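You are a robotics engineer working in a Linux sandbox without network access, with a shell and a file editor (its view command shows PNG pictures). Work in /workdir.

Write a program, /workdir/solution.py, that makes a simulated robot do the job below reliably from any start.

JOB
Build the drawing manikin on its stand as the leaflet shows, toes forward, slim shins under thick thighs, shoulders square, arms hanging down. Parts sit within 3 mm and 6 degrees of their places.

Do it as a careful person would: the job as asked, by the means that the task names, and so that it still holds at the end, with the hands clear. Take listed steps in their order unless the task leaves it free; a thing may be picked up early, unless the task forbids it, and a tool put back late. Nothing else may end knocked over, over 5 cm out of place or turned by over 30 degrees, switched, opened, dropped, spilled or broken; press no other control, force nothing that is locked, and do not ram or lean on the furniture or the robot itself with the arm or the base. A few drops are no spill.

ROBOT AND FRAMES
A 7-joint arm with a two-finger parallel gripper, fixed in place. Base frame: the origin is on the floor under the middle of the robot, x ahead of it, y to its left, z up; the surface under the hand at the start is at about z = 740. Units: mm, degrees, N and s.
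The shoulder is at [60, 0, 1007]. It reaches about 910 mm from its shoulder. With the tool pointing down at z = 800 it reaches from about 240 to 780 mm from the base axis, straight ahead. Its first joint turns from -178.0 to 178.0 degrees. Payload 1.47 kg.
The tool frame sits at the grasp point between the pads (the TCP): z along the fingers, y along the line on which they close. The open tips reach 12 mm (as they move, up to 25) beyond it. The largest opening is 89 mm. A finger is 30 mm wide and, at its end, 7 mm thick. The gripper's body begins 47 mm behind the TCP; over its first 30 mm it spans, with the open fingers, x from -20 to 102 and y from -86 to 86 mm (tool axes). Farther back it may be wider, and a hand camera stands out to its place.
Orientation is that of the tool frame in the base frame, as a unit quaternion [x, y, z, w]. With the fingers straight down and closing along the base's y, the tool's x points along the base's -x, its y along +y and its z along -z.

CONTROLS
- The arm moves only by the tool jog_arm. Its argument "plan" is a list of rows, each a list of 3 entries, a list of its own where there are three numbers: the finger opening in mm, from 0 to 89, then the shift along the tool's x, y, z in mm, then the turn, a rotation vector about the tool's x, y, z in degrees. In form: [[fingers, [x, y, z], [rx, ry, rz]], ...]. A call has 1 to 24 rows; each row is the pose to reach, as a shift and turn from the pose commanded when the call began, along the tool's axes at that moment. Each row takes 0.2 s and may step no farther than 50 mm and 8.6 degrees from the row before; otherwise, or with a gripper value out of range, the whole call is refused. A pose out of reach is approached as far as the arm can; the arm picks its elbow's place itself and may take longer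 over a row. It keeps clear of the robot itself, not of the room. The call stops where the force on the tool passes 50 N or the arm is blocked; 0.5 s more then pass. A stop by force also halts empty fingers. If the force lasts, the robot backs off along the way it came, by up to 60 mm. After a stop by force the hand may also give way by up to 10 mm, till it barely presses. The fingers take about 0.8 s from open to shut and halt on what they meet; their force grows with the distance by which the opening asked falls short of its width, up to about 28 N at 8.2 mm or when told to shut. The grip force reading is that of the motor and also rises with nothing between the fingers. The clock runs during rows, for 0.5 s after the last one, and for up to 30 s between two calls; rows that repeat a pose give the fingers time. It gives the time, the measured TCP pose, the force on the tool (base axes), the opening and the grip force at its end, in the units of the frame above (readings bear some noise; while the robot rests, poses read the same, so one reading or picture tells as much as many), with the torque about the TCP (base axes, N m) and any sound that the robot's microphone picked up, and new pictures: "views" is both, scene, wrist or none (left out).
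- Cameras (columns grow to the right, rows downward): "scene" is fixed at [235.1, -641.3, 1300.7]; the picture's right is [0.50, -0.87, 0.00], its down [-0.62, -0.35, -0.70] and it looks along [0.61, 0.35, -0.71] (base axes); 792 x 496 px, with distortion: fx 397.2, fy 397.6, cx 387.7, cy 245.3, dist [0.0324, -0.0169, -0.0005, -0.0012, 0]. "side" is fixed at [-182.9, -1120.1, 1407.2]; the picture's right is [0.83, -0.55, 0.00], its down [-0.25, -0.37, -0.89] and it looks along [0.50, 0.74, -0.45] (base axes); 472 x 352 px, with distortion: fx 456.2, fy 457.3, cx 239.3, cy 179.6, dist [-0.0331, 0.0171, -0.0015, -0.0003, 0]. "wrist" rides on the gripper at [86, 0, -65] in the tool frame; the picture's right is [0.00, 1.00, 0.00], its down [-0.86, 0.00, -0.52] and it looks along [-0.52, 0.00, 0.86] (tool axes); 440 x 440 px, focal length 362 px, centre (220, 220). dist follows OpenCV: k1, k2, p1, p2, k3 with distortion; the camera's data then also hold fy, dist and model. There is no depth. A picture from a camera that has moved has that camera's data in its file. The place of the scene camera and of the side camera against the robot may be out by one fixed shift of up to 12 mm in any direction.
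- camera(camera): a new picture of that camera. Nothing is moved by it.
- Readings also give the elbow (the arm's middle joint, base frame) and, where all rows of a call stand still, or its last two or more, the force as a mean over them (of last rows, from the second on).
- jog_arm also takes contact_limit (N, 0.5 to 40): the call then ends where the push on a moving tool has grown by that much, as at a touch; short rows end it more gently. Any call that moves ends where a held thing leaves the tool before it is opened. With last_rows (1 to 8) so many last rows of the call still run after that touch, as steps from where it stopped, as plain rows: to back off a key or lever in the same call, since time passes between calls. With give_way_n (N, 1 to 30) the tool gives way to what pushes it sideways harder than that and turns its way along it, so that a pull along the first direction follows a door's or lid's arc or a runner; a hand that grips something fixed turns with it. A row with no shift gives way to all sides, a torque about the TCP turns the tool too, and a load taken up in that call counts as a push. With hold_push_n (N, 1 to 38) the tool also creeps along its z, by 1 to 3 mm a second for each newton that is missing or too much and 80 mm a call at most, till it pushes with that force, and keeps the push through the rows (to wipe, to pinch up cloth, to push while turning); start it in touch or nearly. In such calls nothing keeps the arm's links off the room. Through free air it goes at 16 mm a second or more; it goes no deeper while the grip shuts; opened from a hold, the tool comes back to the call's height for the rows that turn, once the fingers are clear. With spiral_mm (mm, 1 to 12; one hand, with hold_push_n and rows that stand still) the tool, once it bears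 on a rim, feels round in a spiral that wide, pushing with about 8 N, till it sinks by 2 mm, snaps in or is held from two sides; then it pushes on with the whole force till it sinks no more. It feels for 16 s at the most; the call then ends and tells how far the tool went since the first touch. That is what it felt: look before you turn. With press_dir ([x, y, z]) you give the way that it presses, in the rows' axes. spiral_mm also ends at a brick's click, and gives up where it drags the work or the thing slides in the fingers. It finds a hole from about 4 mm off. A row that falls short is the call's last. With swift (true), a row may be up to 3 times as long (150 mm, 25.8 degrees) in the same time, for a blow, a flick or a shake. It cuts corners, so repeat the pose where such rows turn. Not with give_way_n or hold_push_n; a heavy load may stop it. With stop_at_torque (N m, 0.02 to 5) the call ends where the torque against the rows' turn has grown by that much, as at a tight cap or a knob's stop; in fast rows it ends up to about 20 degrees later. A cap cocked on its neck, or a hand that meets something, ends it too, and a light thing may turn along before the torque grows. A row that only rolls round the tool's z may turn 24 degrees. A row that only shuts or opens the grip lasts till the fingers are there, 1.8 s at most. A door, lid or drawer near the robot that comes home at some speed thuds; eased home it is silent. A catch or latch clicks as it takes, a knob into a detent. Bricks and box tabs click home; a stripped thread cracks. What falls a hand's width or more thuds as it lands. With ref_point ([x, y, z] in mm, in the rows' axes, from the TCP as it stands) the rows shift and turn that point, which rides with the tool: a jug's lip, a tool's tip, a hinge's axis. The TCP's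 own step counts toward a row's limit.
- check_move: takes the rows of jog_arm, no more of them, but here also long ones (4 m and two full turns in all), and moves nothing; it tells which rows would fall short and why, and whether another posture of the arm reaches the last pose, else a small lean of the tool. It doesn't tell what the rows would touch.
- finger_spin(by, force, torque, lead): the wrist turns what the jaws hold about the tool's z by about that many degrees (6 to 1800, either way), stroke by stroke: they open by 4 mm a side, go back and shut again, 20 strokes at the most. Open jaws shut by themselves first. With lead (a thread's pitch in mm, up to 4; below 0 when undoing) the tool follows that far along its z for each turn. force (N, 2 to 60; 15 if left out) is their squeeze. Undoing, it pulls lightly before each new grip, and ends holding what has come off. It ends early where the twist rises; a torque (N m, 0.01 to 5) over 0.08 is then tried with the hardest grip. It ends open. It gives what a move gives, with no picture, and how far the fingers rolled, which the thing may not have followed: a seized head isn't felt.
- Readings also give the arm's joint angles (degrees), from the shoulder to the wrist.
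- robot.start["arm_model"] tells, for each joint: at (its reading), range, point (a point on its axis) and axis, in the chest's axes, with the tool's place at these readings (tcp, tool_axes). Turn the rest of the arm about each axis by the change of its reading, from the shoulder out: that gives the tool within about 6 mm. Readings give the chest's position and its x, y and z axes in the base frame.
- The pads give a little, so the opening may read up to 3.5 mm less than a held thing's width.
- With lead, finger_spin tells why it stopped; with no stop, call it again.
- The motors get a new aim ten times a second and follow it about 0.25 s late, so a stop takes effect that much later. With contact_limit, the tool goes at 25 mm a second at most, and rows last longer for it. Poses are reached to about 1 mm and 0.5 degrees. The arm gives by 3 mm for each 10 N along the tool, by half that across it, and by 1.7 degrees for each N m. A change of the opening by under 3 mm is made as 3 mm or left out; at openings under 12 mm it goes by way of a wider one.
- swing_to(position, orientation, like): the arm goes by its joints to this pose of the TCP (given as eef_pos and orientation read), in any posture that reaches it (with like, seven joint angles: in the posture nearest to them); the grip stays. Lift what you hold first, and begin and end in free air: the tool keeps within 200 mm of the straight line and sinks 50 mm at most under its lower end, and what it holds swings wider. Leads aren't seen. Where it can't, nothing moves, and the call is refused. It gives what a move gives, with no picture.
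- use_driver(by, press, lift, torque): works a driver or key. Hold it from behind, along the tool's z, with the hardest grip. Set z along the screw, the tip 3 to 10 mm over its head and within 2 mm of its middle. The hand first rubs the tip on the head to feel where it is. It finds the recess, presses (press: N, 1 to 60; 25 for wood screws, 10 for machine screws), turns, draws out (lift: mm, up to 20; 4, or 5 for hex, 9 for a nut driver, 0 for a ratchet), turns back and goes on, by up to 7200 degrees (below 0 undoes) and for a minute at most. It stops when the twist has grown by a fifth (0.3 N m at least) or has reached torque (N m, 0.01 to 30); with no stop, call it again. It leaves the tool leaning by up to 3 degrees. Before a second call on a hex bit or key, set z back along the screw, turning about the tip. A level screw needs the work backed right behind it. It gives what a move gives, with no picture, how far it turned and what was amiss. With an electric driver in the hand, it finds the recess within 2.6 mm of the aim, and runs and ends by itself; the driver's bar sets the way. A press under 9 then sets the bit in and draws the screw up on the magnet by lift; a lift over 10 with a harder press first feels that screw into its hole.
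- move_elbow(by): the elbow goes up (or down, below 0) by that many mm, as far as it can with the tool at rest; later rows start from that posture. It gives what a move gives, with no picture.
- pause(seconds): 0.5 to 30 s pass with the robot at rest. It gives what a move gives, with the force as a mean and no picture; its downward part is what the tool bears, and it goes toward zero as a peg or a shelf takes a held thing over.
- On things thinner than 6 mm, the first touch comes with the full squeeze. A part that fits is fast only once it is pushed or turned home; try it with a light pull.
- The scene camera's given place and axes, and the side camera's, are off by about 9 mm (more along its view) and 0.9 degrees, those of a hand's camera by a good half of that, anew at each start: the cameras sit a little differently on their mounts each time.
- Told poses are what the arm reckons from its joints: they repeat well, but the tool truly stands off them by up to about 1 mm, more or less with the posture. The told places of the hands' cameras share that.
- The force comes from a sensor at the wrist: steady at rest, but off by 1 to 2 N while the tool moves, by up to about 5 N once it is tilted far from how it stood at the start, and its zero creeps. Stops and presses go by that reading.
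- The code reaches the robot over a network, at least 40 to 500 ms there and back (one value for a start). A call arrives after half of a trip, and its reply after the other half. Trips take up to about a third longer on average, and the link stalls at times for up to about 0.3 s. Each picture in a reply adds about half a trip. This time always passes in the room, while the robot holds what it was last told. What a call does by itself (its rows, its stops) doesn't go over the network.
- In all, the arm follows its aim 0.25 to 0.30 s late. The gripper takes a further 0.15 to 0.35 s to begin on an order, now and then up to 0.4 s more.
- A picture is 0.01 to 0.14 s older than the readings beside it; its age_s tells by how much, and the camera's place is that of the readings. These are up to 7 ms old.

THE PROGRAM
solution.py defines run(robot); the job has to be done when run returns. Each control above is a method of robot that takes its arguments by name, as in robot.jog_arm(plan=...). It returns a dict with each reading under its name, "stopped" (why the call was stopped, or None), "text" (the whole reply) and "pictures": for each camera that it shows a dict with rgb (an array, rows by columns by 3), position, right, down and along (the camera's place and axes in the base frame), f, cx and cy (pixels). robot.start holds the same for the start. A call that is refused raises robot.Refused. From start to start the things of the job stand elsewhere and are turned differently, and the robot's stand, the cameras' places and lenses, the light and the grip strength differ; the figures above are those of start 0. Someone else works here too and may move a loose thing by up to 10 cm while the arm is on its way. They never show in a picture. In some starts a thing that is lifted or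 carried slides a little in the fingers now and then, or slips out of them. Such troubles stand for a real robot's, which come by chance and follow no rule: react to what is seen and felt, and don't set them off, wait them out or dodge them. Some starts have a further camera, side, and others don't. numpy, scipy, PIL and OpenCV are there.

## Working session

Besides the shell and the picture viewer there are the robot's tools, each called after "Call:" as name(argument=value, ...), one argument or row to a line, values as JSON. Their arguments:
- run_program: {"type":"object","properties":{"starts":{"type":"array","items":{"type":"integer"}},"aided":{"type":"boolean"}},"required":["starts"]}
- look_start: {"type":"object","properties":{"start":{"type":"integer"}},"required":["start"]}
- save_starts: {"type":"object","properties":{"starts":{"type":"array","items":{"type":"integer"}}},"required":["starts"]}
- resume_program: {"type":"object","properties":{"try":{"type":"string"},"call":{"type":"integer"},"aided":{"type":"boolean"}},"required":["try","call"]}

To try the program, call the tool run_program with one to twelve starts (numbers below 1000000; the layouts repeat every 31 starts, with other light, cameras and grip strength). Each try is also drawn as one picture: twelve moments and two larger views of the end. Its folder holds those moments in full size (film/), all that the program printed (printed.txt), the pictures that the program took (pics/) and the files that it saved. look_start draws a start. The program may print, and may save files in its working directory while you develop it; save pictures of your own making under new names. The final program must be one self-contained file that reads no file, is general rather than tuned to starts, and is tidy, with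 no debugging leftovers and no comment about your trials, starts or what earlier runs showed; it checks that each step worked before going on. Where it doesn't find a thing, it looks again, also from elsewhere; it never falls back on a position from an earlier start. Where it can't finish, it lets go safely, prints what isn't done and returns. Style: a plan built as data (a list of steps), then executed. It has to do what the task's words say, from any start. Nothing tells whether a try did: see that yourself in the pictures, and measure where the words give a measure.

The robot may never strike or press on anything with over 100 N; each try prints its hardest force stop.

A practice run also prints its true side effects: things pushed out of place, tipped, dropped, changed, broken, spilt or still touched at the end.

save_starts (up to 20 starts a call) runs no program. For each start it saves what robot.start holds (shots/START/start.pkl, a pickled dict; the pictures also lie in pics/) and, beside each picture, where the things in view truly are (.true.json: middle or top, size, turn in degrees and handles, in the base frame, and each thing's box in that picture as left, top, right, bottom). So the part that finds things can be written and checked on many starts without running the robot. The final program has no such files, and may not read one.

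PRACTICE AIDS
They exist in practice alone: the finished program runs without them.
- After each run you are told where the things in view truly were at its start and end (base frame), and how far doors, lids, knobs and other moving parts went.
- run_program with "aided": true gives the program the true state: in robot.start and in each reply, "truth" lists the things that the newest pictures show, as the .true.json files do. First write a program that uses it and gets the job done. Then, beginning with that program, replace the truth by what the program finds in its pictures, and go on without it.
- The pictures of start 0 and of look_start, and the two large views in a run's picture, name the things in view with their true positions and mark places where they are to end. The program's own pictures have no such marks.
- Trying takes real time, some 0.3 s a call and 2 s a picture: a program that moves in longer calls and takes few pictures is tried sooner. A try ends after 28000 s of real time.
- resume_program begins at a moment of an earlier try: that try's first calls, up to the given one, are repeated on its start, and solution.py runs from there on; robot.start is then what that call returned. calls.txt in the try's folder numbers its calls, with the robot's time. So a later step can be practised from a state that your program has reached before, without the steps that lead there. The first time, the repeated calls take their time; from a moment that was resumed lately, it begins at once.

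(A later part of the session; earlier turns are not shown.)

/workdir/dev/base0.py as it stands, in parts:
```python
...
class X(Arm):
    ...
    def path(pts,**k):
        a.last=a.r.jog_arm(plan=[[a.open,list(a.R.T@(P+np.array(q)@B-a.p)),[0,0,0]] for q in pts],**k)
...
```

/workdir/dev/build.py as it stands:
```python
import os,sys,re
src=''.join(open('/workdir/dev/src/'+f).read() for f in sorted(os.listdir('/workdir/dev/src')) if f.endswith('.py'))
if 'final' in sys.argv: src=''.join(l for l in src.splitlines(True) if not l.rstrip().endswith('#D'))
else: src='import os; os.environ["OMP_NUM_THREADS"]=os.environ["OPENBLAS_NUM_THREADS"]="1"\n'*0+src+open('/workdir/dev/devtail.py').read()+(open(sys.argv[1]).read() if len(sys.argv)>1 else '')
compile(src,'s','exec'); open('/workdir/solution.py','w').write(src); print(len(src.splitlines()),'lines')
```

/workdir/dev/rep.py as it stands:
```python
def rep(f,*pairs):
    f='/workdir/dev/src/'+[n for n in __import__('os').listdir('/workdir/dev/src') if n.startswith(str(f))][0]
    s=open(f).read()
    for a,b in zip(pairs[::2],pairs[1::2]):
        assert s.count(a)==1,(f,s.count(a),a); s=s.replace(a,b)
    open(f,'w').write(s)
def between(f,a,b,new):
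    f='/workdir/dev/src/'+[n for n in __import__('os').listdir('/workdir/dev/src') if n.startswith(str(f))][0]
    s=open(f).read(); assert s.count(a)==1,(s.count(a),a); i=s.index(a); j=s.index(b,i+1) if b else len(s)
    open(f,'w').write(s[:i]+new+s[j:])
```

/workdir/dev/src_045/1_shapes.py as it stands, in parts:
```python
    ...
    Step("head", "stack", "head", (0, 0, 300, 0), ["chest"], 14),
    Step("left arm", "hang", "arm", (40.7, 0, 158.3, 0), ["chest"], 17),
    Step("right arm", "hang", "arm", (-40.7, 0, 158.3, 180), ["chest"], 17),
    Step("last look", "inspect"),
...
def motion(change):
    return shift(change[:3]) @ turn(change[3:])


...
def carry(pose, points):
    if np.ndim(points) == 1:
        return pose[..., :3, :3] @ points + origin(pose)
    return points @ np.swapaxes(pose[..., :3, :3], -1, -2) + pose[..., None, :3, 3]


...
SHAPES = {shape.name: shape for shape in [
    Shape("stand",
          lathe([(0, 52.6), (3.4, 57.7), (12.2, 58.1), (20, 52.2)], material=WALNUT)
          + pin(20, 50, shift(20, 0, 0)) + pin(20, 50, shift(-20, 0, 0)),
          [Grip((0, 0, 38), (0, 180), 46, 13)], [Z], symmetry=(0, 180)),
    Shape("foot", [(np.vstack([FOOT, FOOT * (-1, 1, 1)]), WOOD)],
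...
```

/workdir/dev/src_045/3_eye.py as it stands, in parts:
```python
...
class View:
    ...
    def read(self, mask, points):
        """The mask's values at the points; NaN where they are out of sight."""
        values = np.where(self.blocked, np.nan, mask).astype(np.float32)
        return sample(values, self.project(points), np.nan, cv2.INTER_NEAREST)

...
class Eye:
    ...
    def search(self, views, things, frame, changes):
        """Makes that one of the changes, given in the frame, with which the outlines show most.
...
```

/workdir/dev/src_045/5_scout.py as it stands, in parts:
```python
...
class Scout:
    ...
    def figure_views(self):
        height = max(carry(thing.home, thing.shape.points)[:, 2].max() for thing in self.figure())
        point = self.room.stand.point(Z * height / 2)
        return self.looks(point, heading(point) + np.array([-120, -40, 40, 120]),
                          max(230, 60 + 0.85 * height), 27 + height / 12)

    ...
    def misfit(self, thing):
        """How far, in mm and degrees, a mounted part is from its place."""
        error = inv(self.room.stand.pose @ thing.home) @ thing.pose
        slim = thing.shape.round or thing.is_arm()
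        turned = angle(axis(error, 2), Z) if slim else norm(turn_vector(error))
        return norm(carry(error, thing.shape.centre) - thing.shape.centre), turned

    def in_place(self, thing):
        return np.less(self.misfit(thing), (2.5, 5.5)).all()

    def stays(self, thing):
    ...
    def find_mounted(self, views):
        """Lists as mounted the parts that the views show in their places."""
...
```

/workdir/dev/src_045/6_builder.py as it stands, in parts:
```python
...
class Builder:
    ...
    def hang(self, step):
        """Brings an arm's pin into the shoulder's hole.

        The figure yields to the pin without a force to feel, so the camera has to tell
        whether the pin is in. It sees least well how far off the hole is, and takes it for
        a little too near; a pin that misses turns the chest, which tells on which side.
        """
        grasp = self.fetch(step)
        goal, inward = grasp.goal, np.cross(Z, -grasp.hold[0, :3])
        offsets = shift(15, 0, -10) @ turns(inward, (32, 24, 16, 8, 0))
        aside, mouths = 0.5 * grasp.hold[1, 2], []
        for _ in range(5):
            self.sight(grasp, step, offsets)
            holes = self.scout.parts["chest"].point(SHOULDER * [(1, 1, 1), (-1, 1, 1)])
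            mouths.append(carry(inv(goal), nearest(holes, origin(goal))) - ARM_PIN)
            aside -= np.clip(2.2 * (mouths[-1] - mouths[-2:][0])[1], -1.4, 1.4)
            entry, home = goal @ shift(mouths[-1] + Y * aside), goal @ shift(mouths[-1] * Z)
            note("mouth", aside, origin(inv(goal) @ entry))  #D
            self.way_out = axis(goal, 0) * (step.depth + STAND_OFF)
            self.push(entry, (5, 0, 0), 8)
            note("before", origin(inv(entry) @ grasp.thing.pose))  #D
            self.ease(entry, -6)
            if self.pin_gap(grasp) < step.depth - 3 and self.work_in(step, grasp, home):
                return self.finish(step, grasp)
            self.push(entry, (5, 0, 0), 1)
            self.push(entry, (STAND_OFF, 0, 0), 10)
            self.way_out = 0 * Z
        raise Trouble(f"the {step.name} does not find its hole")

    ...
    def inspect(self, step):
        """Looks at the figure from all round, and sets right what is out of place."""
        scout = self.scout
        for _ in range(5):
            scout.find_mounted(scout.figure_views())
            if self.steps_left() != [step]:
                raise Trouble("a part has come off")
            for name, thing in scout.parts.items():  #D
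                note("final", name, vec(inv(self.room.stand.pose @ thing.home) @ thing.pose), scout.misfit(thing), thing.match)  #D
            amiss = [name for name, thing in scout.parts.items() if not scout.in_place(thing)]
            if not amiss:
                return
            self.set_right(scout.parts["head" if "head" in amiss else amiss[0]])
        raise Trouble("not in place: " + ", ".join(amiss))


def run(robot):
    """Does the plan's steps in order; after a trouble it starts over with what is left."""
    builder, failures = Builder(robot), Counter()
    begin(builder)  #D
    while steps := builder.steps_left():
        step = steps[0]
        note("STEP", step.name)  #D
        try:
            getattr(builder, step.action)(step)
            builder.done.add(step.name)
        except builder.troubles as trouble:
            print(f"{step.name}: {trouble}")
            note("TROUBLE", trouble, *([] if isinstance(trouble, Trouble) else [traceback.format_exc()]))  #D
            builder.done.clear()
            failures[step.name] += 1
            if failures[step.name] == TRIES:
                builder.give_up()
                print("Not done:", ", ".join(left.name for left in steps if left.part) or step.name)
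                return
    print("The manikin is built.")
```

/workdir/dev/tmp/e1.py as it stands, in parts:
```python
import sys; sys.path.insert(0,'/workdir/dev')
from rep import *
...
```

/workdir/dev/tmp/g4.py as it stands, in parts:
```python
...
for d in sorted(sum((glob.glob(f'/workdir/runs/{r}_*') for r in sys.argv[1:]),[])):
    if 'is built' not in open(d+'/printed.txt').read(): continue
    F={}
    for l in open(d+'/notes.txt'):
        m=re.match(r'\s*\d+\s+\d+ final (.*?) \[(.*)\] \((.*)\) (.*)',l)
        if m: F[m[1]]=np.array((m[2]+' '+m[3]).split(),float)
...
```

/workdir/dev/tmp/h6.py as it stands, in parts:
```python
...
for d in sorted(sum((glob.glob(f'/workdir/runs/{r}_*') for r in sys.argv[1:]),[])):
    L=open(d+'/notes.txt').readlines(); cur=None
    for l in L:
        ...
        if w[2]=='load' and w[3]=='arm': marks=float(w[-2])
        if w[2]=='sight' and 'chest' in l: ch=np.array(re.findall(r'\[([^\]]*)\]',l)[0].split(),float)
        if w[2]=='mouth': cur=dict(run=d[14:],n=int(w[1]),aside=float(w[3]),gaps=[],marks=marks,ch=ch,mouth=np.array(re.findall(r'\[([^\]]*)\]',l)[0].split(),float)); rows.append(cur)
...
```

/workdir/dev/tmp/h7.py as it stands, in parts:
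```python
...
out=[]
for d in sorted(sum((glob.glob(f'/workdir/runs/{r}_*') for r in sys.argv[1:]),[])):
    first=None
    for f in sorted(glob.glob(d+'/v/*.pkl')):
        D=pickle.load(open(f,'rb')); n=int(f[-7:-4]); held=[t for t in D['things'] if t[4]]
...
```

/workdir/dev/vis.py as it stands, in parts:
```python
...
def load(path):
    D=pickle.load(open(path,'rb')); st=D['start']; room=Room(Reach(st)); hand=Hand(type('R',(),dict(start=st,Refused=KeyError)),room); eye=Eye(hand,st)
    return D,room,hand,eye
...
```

View /tmp/a.png

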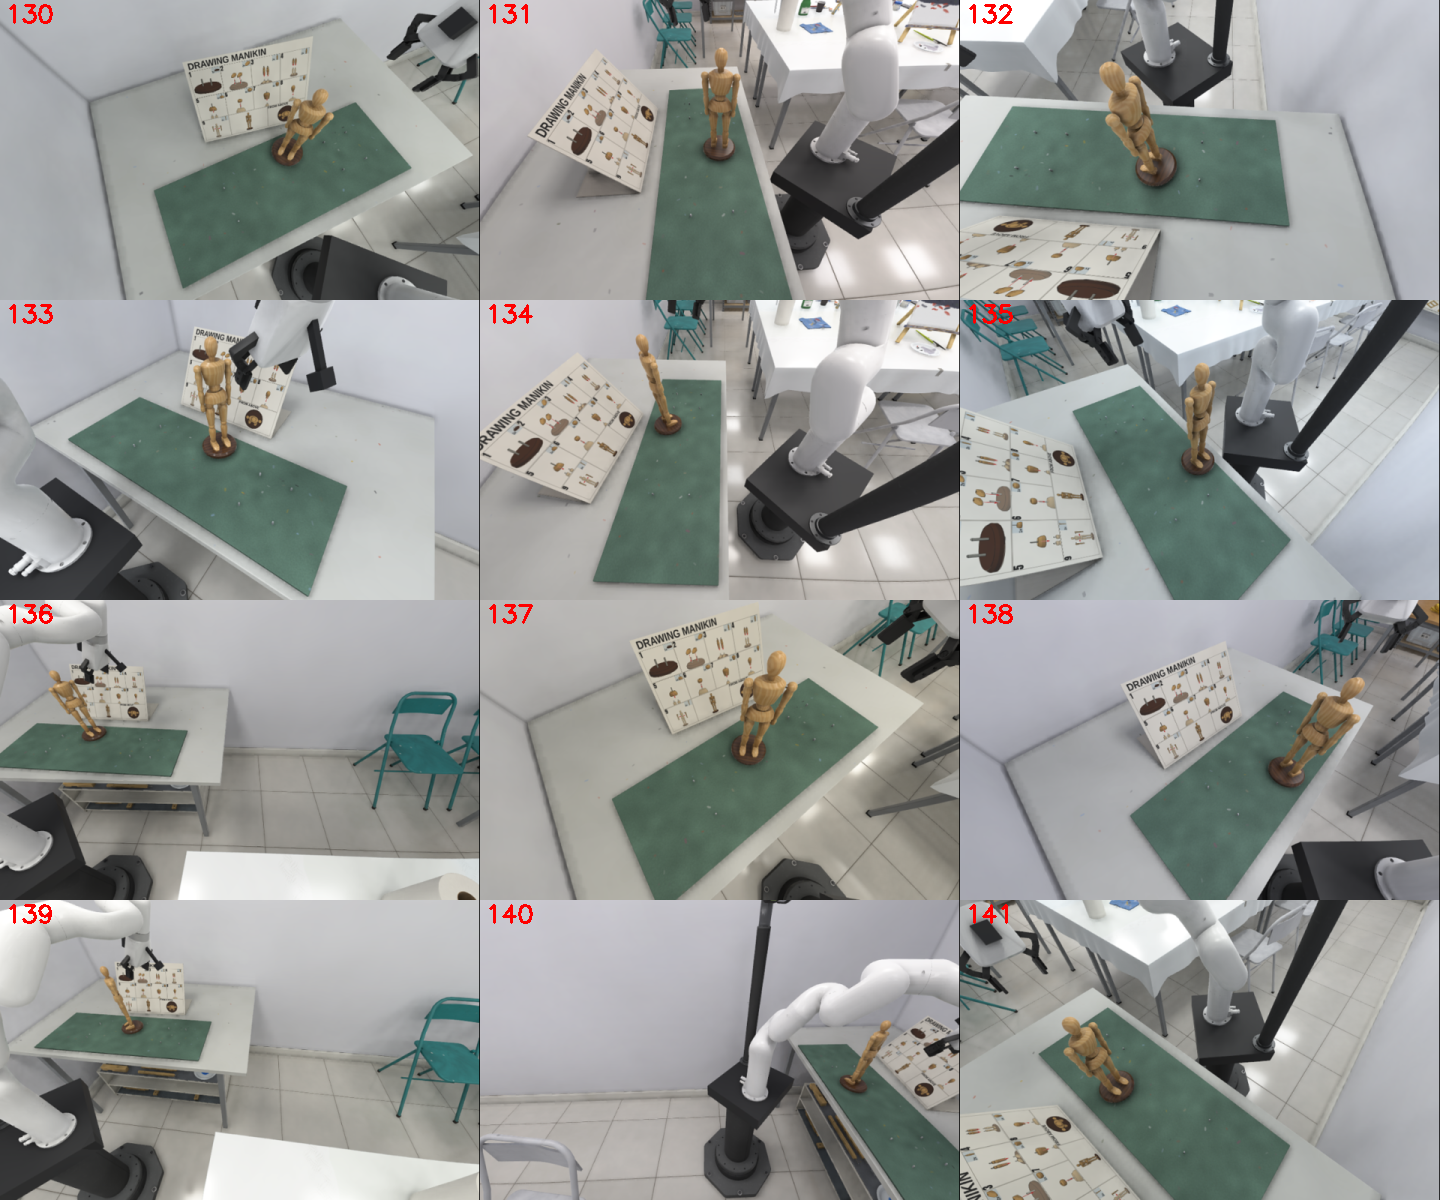

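```bash
cd /workdir/dev; cat > tmp/h13.py <<'EOF'
import sys,glob,pickle,re,numpy as np
np.set_printoptions(precision=1,suppress=True,linewidth=200)
sys.path.insert(0,'/workdir/dev')
from rv import *
A=[]
for d in sorted(sum((glob.glob(f'/workdir/runs/{r}_*') for r in sys.argv[1:]),[])):
    if 'is built' not in open(d+'/printed.txt').read(): continue
    L=[l for l in open(d+'/notes.txt') if ' final ' in l]; rounds=len(L)//13; F={}
    for l in L[-13:]:
        name=re.search(r'final (.*?) \[',l).group(1); v=np.array(re.findall(r'\[([^\]]*)\]',l)[0].split(),float); F[name]=v
    T={}
    for f in sorted(glob.glob(d+'/v/*.pkl'))[-4:]:
        for t in pickle.load(open(f,'rb'))['truth'] or []: T[(t['name'][8:],tuple(t['centre']))]=t
    D=pickle.load(open(f,'rb')); st=[t for t in D['things'] if t[3]=='stand'][0][1]
    S=[t for (n,_),t in T.items() if n=='stand']
    if not S: continue
    s=np.array(S[0]['centre']); s[2]=749; frame=st.copy(); frame[:3,3]=s; out=[]
    for name in ('chest','head','left arm','right arm'):
        t=[t for t in D['things'] if t[3]==name][0]; sh=SHAPES[t[0]]; c=sh.box[0].mean(0)
        est=carry(t[2]@motion(F[name]),c)-carry(t[2],c)
        tr=[carry(inv(frame),np.array(k[1]))-carry(t[2],c) for k in T if k[0]==t[0]]
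        if not tr: continue
        tr=min(tr,key=norm)
        if norm(tr)<9: A.append((name,est,tr)); out.append(f"{name[:7]} {est[:2]} {tr[:2]}"+(' %.1f'%F[name][3] if 'arm' in name else ''))
    print(d[14:].replace('start',''),rounds,*out,sep=' | ')
for n in ('chest','head','left arm','right arm'):
    e=np.array([a[1] for a in A if a[0]==n]); t=np.array([a[2] for a in A if a[0]==n])
    print(n,'est mean',e.mean(0),'sd',e.std(0),'true mean',t.mean(0),'sd',t.std(0),'diff sd',(e-t).std(0))
EOF
OMP_NUM_THREADS=1 python tmp/h13.py 036 037 039 044
```

```text
036_43 | 2 | chest [-0.23 -0.38] [ 0. -0.] | head [-0.28 -0.56] [ 0. -0.] | left ar [-1.11 -0.19] [-0.28  0.31] 0.0 | right a [ 0.56 -1.92] [ 0.05 -1.28] 0.9
036_53 | 1 | chest [0.54 0.28] [-0.  0.] | head [0.32 0.42] [-0.  0.] | left ar [0.09 0.74] [0.25 0.58] 0.6 | right a [ 1.07 -0.04] [1.07 0.92] -0.3
036_54 | 1 | chest [-0.26 -0.37] [0.24 0.97] | head [ 0.2  -0.51] [ 0.97 -0.25] | left ar [-0.12  0.38] [0.93 0.88] -0.1 | right a [ 0.52 -0.06] [0.77 1.78] -0.7
036_55 | 1 | chest [-0.16 -0.02] [-0. -0.] | head [-0.02 -0.27] [-0. -0.] | left ar [-0.44 -0.06] [-0.54 -0.5 ] 0.4 | right a [ 0.6  -0.05] [ 0.05 -0.37] 0.6
036_57 | 2 | chest [-0.34  0.63] [-1. -0.] | head [-0.38  0.88] [-1. -0.] | left ar [-0.62  0.32] [-1.3   0.08] -0.7 | right a [0.55 0.79] [ 0.3  -0.08] -0.1
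036_58 | 1 | chest [-0.68 -0.09] [0.99 0.12] | head [-0.5  -0.53] [0.99 0.12] | left ar [-0.86  0.17] [-0.17  0.71] 0.6 | right a [0.2  0.02] [ 1.16 -0.6 ] 0.1
036_59 | 2 | chest [0.47 0.25] [-0. -0.] | head [0.57 0.38] [-0. -0.] | left ar [ 0.29 -0.23] [-0.93 -1.02] -0.5 | right a [ 0.67 -0.22] [ 0.11 -0.8 ] 1.0
036_60 | 3 | chest [0.08 0.24] [ 0. -0.] | head [-0.06  0.42] [ 0. -0.] | left ar [-0.43  0.32] [-1.16  0.16] -0.1 | right a [0.84 1.42] [0.06 0.73] -1.2
036_62 | 2 | chest [-0.52 -0.74] [ 0. -0.] | head [-0.31 -1.04] [0.77 0.64] | left ar [-0.62  0.33] [0.48 1.27] -0.2 | right a [ 0.41 -2.  ] [ 0.93 -1.4 ] 0.2
036_66 | 3 | chest [-0.49  0.64] [-0. -0.] | head [-0.45  0.99] [-0. -0.] | left ar [-1.07  1.2 ] [-0.93  1.27] 1.3 | right a [-0.03  0.94] [-0.14  0.7 ] 0.3
036_67 | 3 | chest [-0.76 -0.28] [-0. -0.] | head [-0.68 -0.24] [0.46 0.89] | left ar [-1.13 -0.02] [ 0.35 -0.21] 0.0 | right a [ 0.32 -0.46] [1.89 0.16] 0.1
036_71 | 1 | chest [ 0.29 -0.28] [-0. -0.] | head [ 0.68 -0.3 ] [0.84 0.54] | left ar [0.24 0.42] [0.45 0.76] 0.2 | right a [ 1.03 -0.3 ] [ 1.78 -0.53] -0.6
037_1 | 2 | chest [0.49 0.19] [0.92 0.38] | head [0.1  0.12] [0.92 0.38] | left ar [0.38 0.72] [0.93 0.82] 0.4 | right a [0.87 0.72] [0.53 0.87] -0.3
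037_10 | 1 | chest [ 0.19 -0.13] [1.   0.08] | head [0.37 0.1 ] [1.   0.08] | left ar [-0.21  0.2 ] [-0.25  0.69] -0.1 | right a [ 0.93 -0.67] [1.16 0.39] 0.3
037_100 | 2 | chest [-0.2   0.97] [-0.17  1.4 ] | head [-0.27  0.88] [-0.17  1.4 ] | left ar [-0.9   1.59] [-0.45  1.61] -0.1 | right a [0.49 1.15] [0.12 1.2 ] -0.3
037_101 | 1 | chest [-0.15 -0.04] [ 0.84 -0.54] | head [-0.14  0.13] [ 0.84 -0.54] | left ar [-0.18 -0.37] [ 0.45 -0.79] -0.6 | right a [ 0.77 -0.05] [ 1.24 -0.29] -0.0
037_102 | 2 | chest [-0.08 -0.25] [-0. -0.] | head [ 0.1  -0.63] [-0. -0.] | left ar [-0.11 -0.92] [-0.39 -0.1 ] 0.2 | right a [0.68 0.45] [0.39 0.1 ] -0.0
037_103 | 2 | chest [-0.88 -0.01] [-0. -0.] | head [-0.8   0.37] [-0. -0.] | left ar [-0.94 -0.07] [-0.16 -0.09] -0.4 | right a [0.08 0.03] [0.16 0.09] 0.4
037_104 | 1 | chest [ 0.53 -0.03] [-0.  0.] | head [0.48 0.24] [-0.  0.] | left ar [ 0.11 -0.1 ] [0.46 0.05] -0.4 | right a [ 1.2 -0.4] [ 0.92 -0.39] 0.6
037_18 | 1 | chest [ 0.08 -0.1 ] [ 0. -0.] | head [ 0.12 -0.09] [ 0. -0.] | left ar [-0.01 -0.53] [ 0.51 -0.04] -0.2 | right a [0.96 0.02] [ 0.9  -0.15] 0.0
037_2 | 1 | chest [ 0.4 -0.6] [ 0.45 -0.89] | head [ 0.35 -0.39] [ 0.45 -0.89] | left ar [-0.21 -0.65] [ 0.35 -0.3 ] -0.0 | right a [1.09 0.22] [ 1.   -0.14] -0.3
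037_21 | 1 | chest [0.54 0.1 ] [ 0. -0.] | head [0.41 0.18] [ 0. -0.] | left ar [-0.06  0.07] [-0.24  0.51] -0.6 | right a [ 1.25 -0.29] [1.16 0.56] 0.2
037_7 | 1 | chest [ 0.14 -0.26] [-0. -0.] | head [ 0.68 -0.31] [-0. -0.] | left ar [-0.06  0.19] [-0.68  0.37] 0.4 | right a [0.8 0.9] [0.41 1.02] -1.1
039_1 | 1 | chest [0.36 0.4 ] [-0. -0.] | head [-0.05  0.17] [-0. -0.] | left ar [-0.08  0.35] [ 0.01 -0.02] -0.3 | right a [1.07 0.53] [0.92 0.38] -0.4
039_106 | 1 | chest [-0.17 -0.77] [-0.  0.] | head [-0.69 -1.1 ] [-0.  0.] | left ar [-0.12 -2.04] [ 0.7  -0.83] -0.4 | right a [ 0.61 -0.32] [1.29 0.85] 0.0
039_107 | 1 | chest [-0.36 -0.53] [-0.53 -0.85] | head [-0.72 -0.42] [-0.53 -0.85] | left ar [-0.29 -0.2 ] [ 0.45 -0.47] -0.3 | right a [ 0.49 -0.47] [ 1.24 -0.59] -0.5
039_108 | 1 | chest [0.64 0.37] [ 1.05 -0.95] | head [0.44 0.15] [ 1.05 -0.95] | left ar [0.19 0.27] [ 0.76 -0.27] -0.0 | right a [ 1.21 -0.78] [ 1.29 -0.63] 0.5
039_109 | 1 | chest [-0.03  0.87] [-0.  0.] | head [-0.41  0.8 ] [-0.41  0.91] | left ar [-0.31  1.97] [-0.02  1.47] 0.6 | right a [0.58 1.05] [0.11 0.76] -0.8
039_110 | 1 | chest [ 1.11 -0.03] [ 0.52 -0.85] | head [ 0.93 -0.55] [ 0.52 -0.85] | left ar [ 0.43 -0.46] [-0.4  -0.43] -0.1 | right a [1.49 0.96] [0.39 0.43] -0.8
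039_111 | 1 | chest [0.33 0.08] [ 1.4  -0.19] | head [ 0.39 -0.26] [ 0.61 -0.79] | left ar [-0.16 -0.66] [ 1.11 -0.85] -0.2 | right a [1.14 0.27] [1.69 0.48] 0.3
039_113 | 2 | chest [ 0.02 -0.07] [ 0. -0.] | head [-0.22 -0.4 ] [ 0. -0.] | left ar [-0.09 -0.18] [0.5  0.68] -0.1 | right a [ 0.64 -0.46] [ 0.9  -0.47] 0.1
039_114 | 1 | chest [0.36 0.4 ] [-0.04  1.  ] | head [0.21 0.37] [-0.04  1.  ] | left ar [-0.05  0.99] [-0.33  1.35] -0.6 | right a [ 0.92 -0.14] [1.24 0.69] 0.2
039_115 | 1 | chest [0.35 0.29] [-0. -0.] | head [0.83 0.23] [0.67 0.74] | left ar [ 0.13 -0.05] [0.26 0.37] -0.3 | right a [0.83 1.76] [0.33 1.78] -1.6
044_105 | 1 | chest [0.23 0.86] [0.26 0.97] | head [0.36 1.12] [0.26 0.97] | left ar [-0.17  0.84] [0.23 1.7 ] 0.3 | right a [0.95 1.1 ] [0.54 1.21] -0.1
044_116 | 2 | chest [-0.18 -0.27] [-0. -0.] | head [ 0.15 -0.59] [ 0.92 -0.39] | left ar [-0.59  0.13] [-0.52  0.5 ] 0.3 | right a [ 0.6  -0.62] [ 0.52 -0.5 ] 0.3
044_117 | 1 | chest [ 0.45 -0.42] [-0. -0.] | head [ 0.92 -0.16] [0.51 0.86] | left ar [0.13 0.11] [0.45 0.49] 0.3 | right a [ 1.19 -0.58] [ 0.92 -0.14] 0.0
044_118 | 1 | chest [-0.27 -0.13] [-0. -0.] | head [0.34 0.34] [0.84 0.54] | left ar [-0.27  1.19] [0.45 0.71] -0.1 | right a [0.82 0.37] [1.24 0.36] -0.9
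044_119 | 1 | chest [0.48 0.43] [-0.01  0.  ] | head [0.34 0.36] [-0.01  0.  ] | left ar [0.28 0.4 ] [-0.31  1.09] 0.6 | right a [1.01 0.31] [ 0.3  -0.09] 0.7
044_120 | 1 | chest [-0.06  0.72] [-0.12  0.99] | head [0.14 0.63] [-0.12  0.99] | left ar [-0.43  0.87] [-0.17  0.79] -0.0 | right a [ 0.63 -0.28] [0.05 0.21] 0.5
044_121 | 2 | chest [ 0.78 -0.44] [ 0.91 -0.43] | head [ 0.73 -0.36] [ 0.91 -0.43] | left ar [ 0.19 -0.71] [ 0.81 -0.18] -0.7 | right a [ 1.18 -1.07] [ 1.91 -1.11] 0.6
044_122 | 1 | chest [0.07 0.17] [-0. -0.] | head [0.36 0.36] [0.99 0.1 ] | left ar [-0.11  0.05] [-0.16  0.25] 0.1 | right a [0.9  1.86] [0.95 1.84] -1.4
044_123 | 1 | chest [-0.11 -0.69] [ 0.87 -0.5 ] | head [-0.03 -0.73] [ 0.87 -0.5 ] | left ar [-0.08 -0.62] [1.31 0.27] 0.2 | right a [ 0.6  -0.09] [1.42 0.46] -0.5
044_124 | 2 | chest [-0.18  0.23] [ 0. -0.] | head [-0.16  0.17] [ 0. -0.] | left ar [-0.49 -0.49] [-0.39 -0.24] -0.0 | right a [0.35 1.73] [-0.13  1.09] -0.3
044_127 | 1 | chest [0.7  0.13] [ 0.92 -0.39] | head [0.76 0.17] [ 0.92 -0.39] | left ar [ 0.46 -0.22] [ 0.93 -0.88] -0.6 | right a [ 1.1  -2.23] [ 1.07 -2.12] 2.4
044_5048 | 1 | chest [-0.16  0.44] [ 0. -0.] | head [-0.21  0.2 ] [ 0. -0.] | left ar [-0.31 -0.43] [-0.29 -0.59] -1.0 | right a [0.74 0.21] [ 1.3  -0.39] -0.0
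chest est mean [ 0.07  0.04 -0.49] sd [0.42 0.43 0.15] true mean [ 0.19  0.01 -0.  ] sd [0.46 0.47 0.  ] diff sd [0.51 0.47 0.15]
head est mean [ 0.11  0.02 -0.59] sd [0.45 0.52 0.15] true mean [ 0.31  0.07 -0.5 ] sd [0.49 0.55 0.  ] diff sd [0.52 0.58 0.15]
left arm est mean [-0.22  0.1  -0.65] sd [0.41 0.69 0.15] true mean [ 0.07  0.27 -0.55] sd [0.61 0.7  0.  ] diff sd [0.59 0.47 0.15]
right arm est mean [ 0.78  0.07 -0.66] sd [0.32 0.9  0.14] true mean [ 0.79  0.16 -0.55] sd [0.56 0.84 0.  ] diff sd [0.54 0.55 0.14]
```

```bash
cd /workdir; ls runs/048_start131/pics | grep png | tr '\n' ' ' | sed 's/_wrist.png//g'; echo; ls runs/048_start131/film; sed -n '225,400p' runs/048_start131/calls.txt | awk '{printf "%s:%s:%s ", $1,$2,substr($4,1,3)}'
```

```text
000_scene.png 000_side.png 000 005 009 013 016 019 025 028 032 035 040 045 048 053 057 062 080 083 088 092 098 108 111 114 125 130 139 142 145 156 161 171 174 177 184 189 195 204 208 212 219 224 230 238 241 245 251 256 263 276 280 284 291 294 297 303 306 309 312 315 319 322 326 329 332 336 339 344 347 364 367 372 375 380 385 388 392 395 399 403 406 409 412 415 420 423 427 430 435 439 442 461 464 469 472 477 482 485 488 491 494 499 502 505 508 512 516 519 523 526 531 541 544 547 550 553 557 561 564 567 570 574 577 581 584 589 599 602 605 611 616 621 630 633 636 642 647 652 662 665 668 678 683 692 695 698 705 710 716 725 728 731 737 743 748 756 759 762 770 784 790 796 808 811 814 823 836 842 848 852 856 861 
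00_0s.png
01_33s.png
02_98s.png
03_139s.png
04_197s.png
05_276s.png
06_384s.png
07_542s.png
08_802s.png
09_949s.png
10_1111s.png
11_1296s.png
225:346.1:swi 226:348.9:swi 227:351.6:swi 228:352.7:pau 229:352.7:cam 230:353.6:jog 231:357.1:jog 232:358.5:jog 233:361.2:jog 234:363.3:swi 235:364.9:swi 236:366.4:swi 237:367.4:swi 238:368.6:swi 239:369.6:swi 240:370.7:pau 241:370.8:cam 242:372.1:swi 243:373.4:swi 244:374.4:pau 245:374.5:cam 246:375.7:swi 247:376.8:swi 248:377.8:pau 249:377.9:cam 250:379.8:jog 251:381.2:jog 252:384.2:jog 253:385.5:jog 254:386.6:pau 255:386.7:cam 256:389.7:jog 257:390.7:pau 258:390.8:cam 259:394.5:jog 260:395.5:pau 261:395.6:cam 262:399.2:jog 263:400.8:jog 264:404.1:swi 265:405.1:pau 266:405.2:cam 267:406.5:swi 268:407.6:pau 269:407.6:cam 270:409.1:swi 271:410.2:pau 272:410.3:cam 273:411.9:swi 274:413.0:pau 275:413.0:cam 276:414.5:swi 277:415.6:pau 278:415.7:cam 279:418.3:swi 280:420.8:swi 281:421.9:pau 282:422.0:cam 283:424.0:swi 284:425.1:pau 285:425.2:cam 286:426.5:swi 287:427.6:pau 288:427.6:cam 289:429.1:swi 290:430.1:pau 291:430.2:cam 292:431.7:swi 293:432.8:pau 294:432.9:cam 295:436.5:swi 296:438.2:swi 297:439.3:pau 298:439.4:cam 299:441.7:swi 300:442.8:pau 301:442.9:cam 302:446.1:swi 303:449.3:swi 304:450.3:pau 305:450.4:cam 306:453.6:swi 307:454.6:pau 308:454.7:cam 309:486.3:jog 310:488.4:swi 311:489.4:swi 312:490.2:jog 313:493.5:jog 314:494.9:jog 315:495.9:jog 316:497.3:jog 317:498.2:jog 318:499.4:jog 319:501.4:jog 320:502.8:jog 321:504.8:jog 322:506.2:swi 323:507.3:pau 324:507.4:cam 325:509.8:swi 326:510.8:pau 327:510.9:cam 328:514.2:swi 329:517.4:swi 330:518.4:pau 331:518.5:cam 332:520.9:swi 333:522.0:pau 334:522.1:cam 335:525.6:jog 336:526.7:swi 337:528.7:swi 338:529.8:pau 339:529.9:cam 340:530.8:jog 341:532.4:jog 342:535.5:swi 343:536.6:pau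 344:536.7:cam 345:537.9:swi 346:539.0:pau 347:539.1:cam 348:541.2:swi 349:542.2:pau 350:542.3:cam 351:543.6:swi 352:544.6:pau 353:544.7:cam 354:546.0:swi 355:547.1:swi 356:548.2:pau 357:548.2:cam 358:551.5:swi 359:553.8:swi 360:554.9:pau 361:554.9:cam 362:556.3:swi 363:557.4:pau 364:557.4:cam 365:558.9:swi 366:560.0:pau 367:560.0:cam 368:561.7:swi 369:562.7:pau 370:562.8:cam 371:564.4:swi 372:565.5:pau 373:565.5:cam 374:569.1:swi 375:570.9:swi 376:571.9:pau 377:572.0:cam 378:574.8:swi 379:575.9:pau 380:576.0:cam 381:579.2:swi 382:582.4:swi 383:583.5:pau 384:583.5:cam 385:585.6:swi 386:586.7:pau 387:586.8:cam 388:619.3:swi 389:621.9:swi 390:622.9:pau 391:623.0:cam 392:626.5:swi 393:630.0:swi 394:631.0:pau 395:631.1:cam 396:633.4:swi 397:634.5:pau 398:634.5:cam 399:663.8:jog 400:666.2:swi 
```

```bash
cd /workdir; cat > dev/tmp/pm.py <<'EOF'
import sys,cv2,numpy as np
run=sys.argv[1]; ims=[]
for n in sys.argv[2:]:
    im=cv2.imread(f'/workdir/runs/{run.replace("_","_start")}/pics/{int(n):03d}_wrist.png')[::-1,::-1].copy()
    if len(sys.argv)>8: im=cv2.resize(im,(330,330),interpolation=cv2.INTER_AREA)
    cv2.putText(im,n,(5,22),0,.8,(0,0,255),2); ims.append(im)
k=4 if len(ims)>6 else 3
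while len(ims)%k: ims.append(0*ims[0])
cv2.imwrite('/tmp/a.png',np.vstack([np.hstack(ims[i:i+k]) for i in range(0,len(ims),k)]))
EOF
python dev/tmp/pm.py 048_131 256 263 276 280 284 291 294 297 303 306 326 347
```

```text
(no output)
```

View /tmp/a.png

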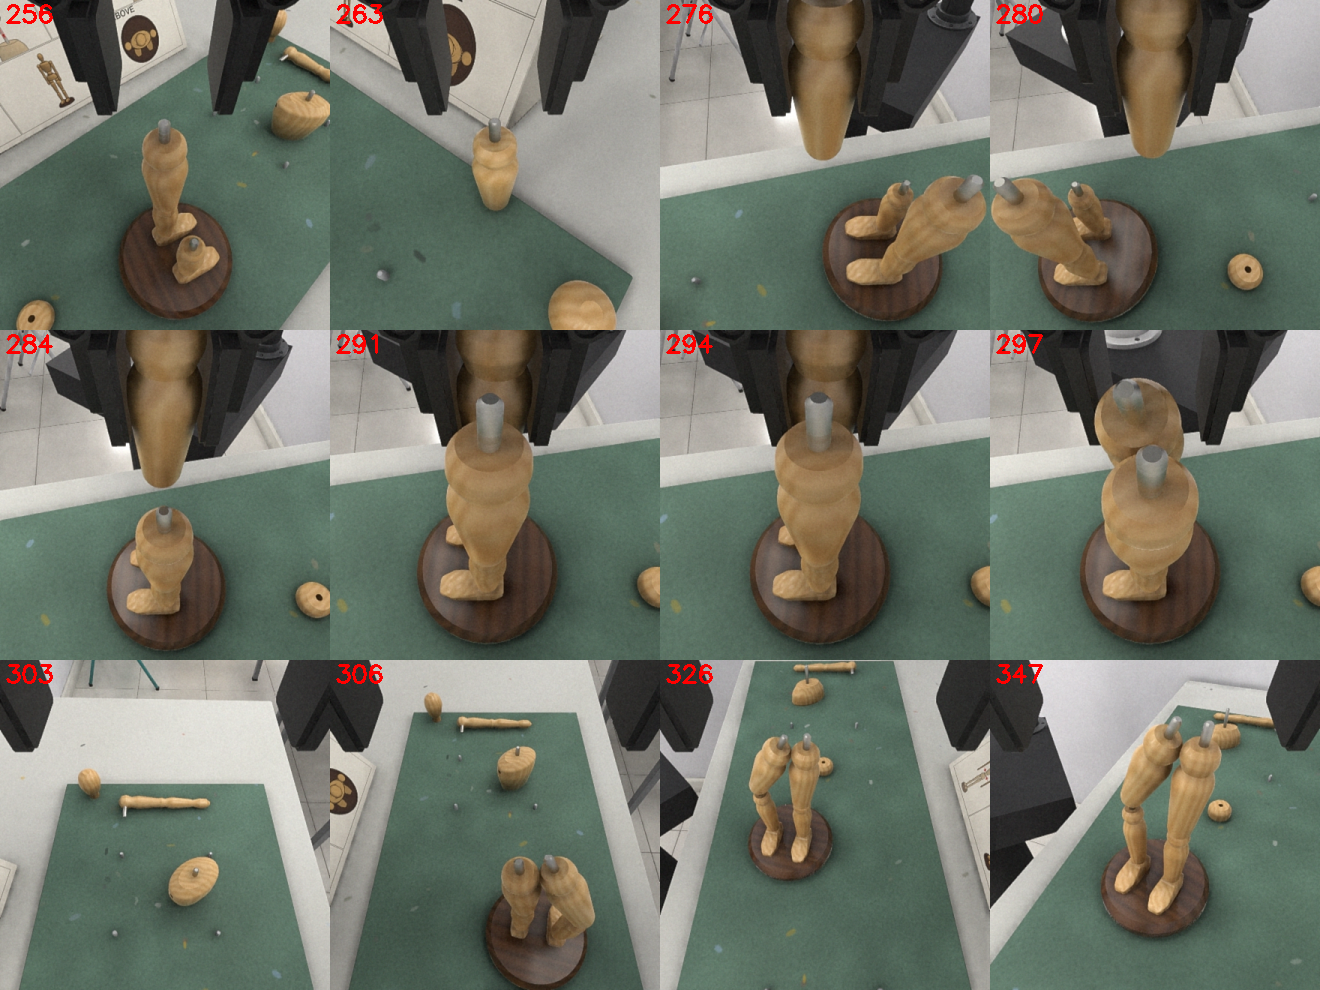

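```bash
cd /workdir; python - <<'EOF'
import os
d='runs/048_start137'
P=sorted(int(f[:3]) for f in os.listdir(d+'/pics') if f.endswith('wrist.png'))[1:]
C=[l.split() for l in open(d+'/calls.txt') if 'camera' in l]
print(*[f"{p}:{float(c[1]):.0f}" for p,c in zip(P,C) if float(c[1])>690])
EOF
```

```text
480:691 485:704 494:719 501:734 505:739 517:758 520:761 523:764 531:778 545:799 551:806 558:820 569:839 573:842 576:845 584:859 597:881 655:990 712:1100 755:1179 759:1185 773:1213 776:1216 779:1220 783:1226 786:1228 790:1236 793:1239 796:1242 800:1247 803:1250 807:1258 810:1261 814:1268 817:1271 824:1306 832:1318 845:1344 848:1347 851:1349 856:1356 859:1359 863:1367 867:1370 870:1373 874:1378 877:1381 881:1388 884:1391 888:1398 891:1401 896:1432 906:1449 909:1452 912:1456 920:1471 925:1478 928:1482 931:1484 939:1499 944:1506 947:1510 950:1512 959:1527 972:1548 978:1556 983:1566 986:1568 990:1576 993:1578
```

```bash
cd /workdir; python dev/tmp/pm.py 048_137 569 573 576 584 597 655 712 755 759 773 776 824
```

```text
(no output)
```

View /tmp/a.png

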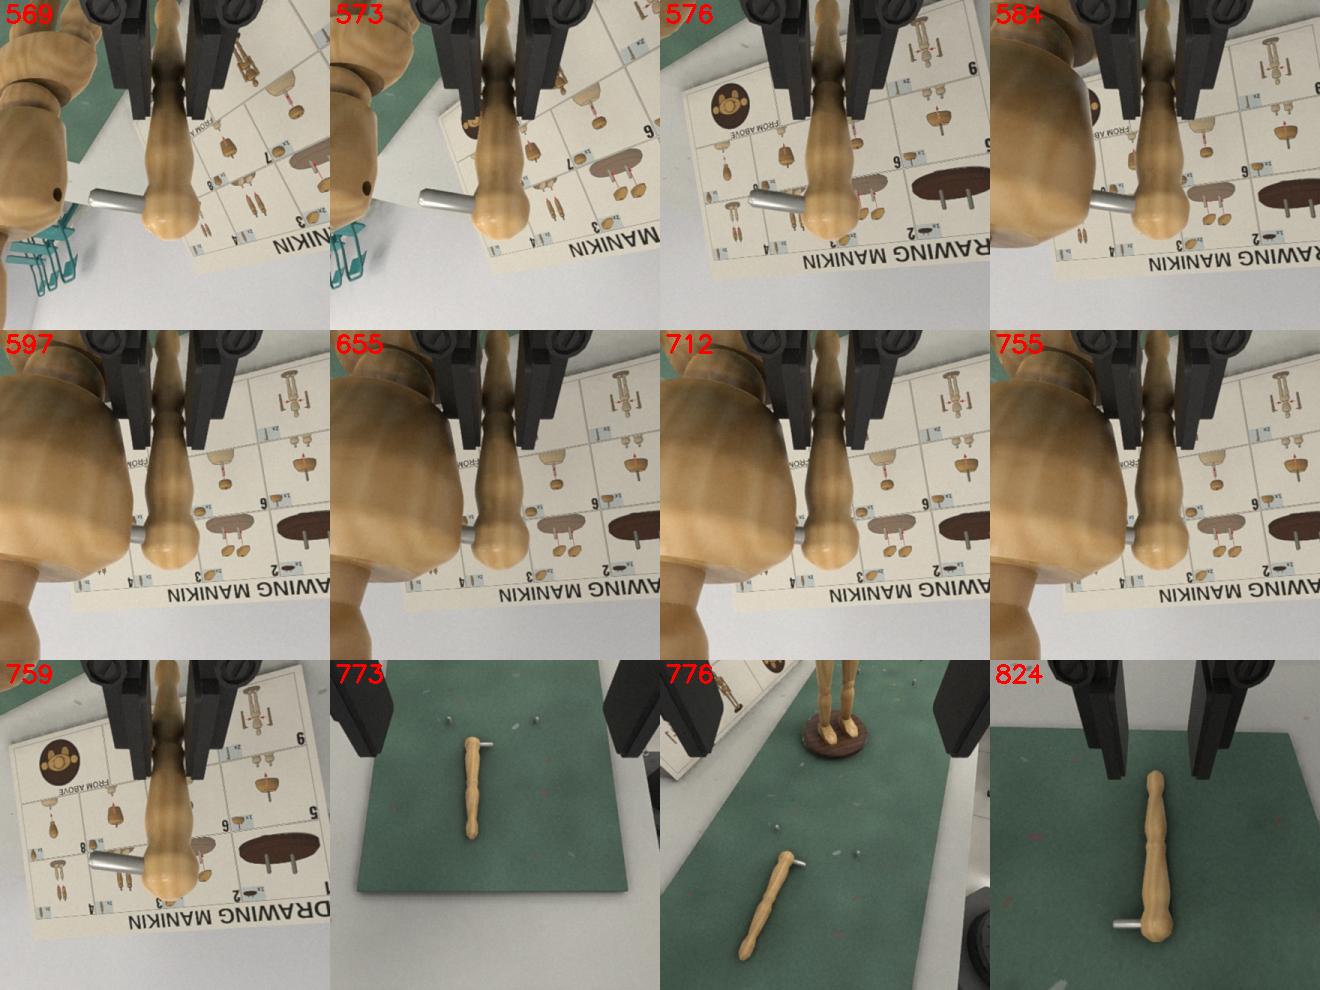

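```bash
cd /workdir/dev; cat > tmp/e1.py <<'EOF'
import sys; sys.path.insert(0,'/workdir/dev')
from rep import *
rep(5,'''    def in_place(self, thing):
        return np.less(self.misfit(thing), (2.5, 5.5)).all()
''','''    def amiss(self, allowed):
        """The names of the mounted parts that are turned, or off by more than allowed."""
        return [name for name, thing in self.parts.items()
                if np.greater(self.misfit(thing), (allowed, 5.5)).any()]
''')
rep(6,'''        for _ in range(5):
            scout.find_mounted(scout.figure_views())''','''        for allowed in (2, 2, 2.3, 2.5, 2.5, 2.5):
            scout.find_mounted(scout.figure_views())''',
'''            amiss = [name for name, thing in scout.parts.items() if not scout.in_place(thing)]
''','''            amiss = scout.amiss(allowed)
''')
EOF
python tmp/e1.py; grep -n in_place src/*; python build.py
```

```text
2142 lines
```

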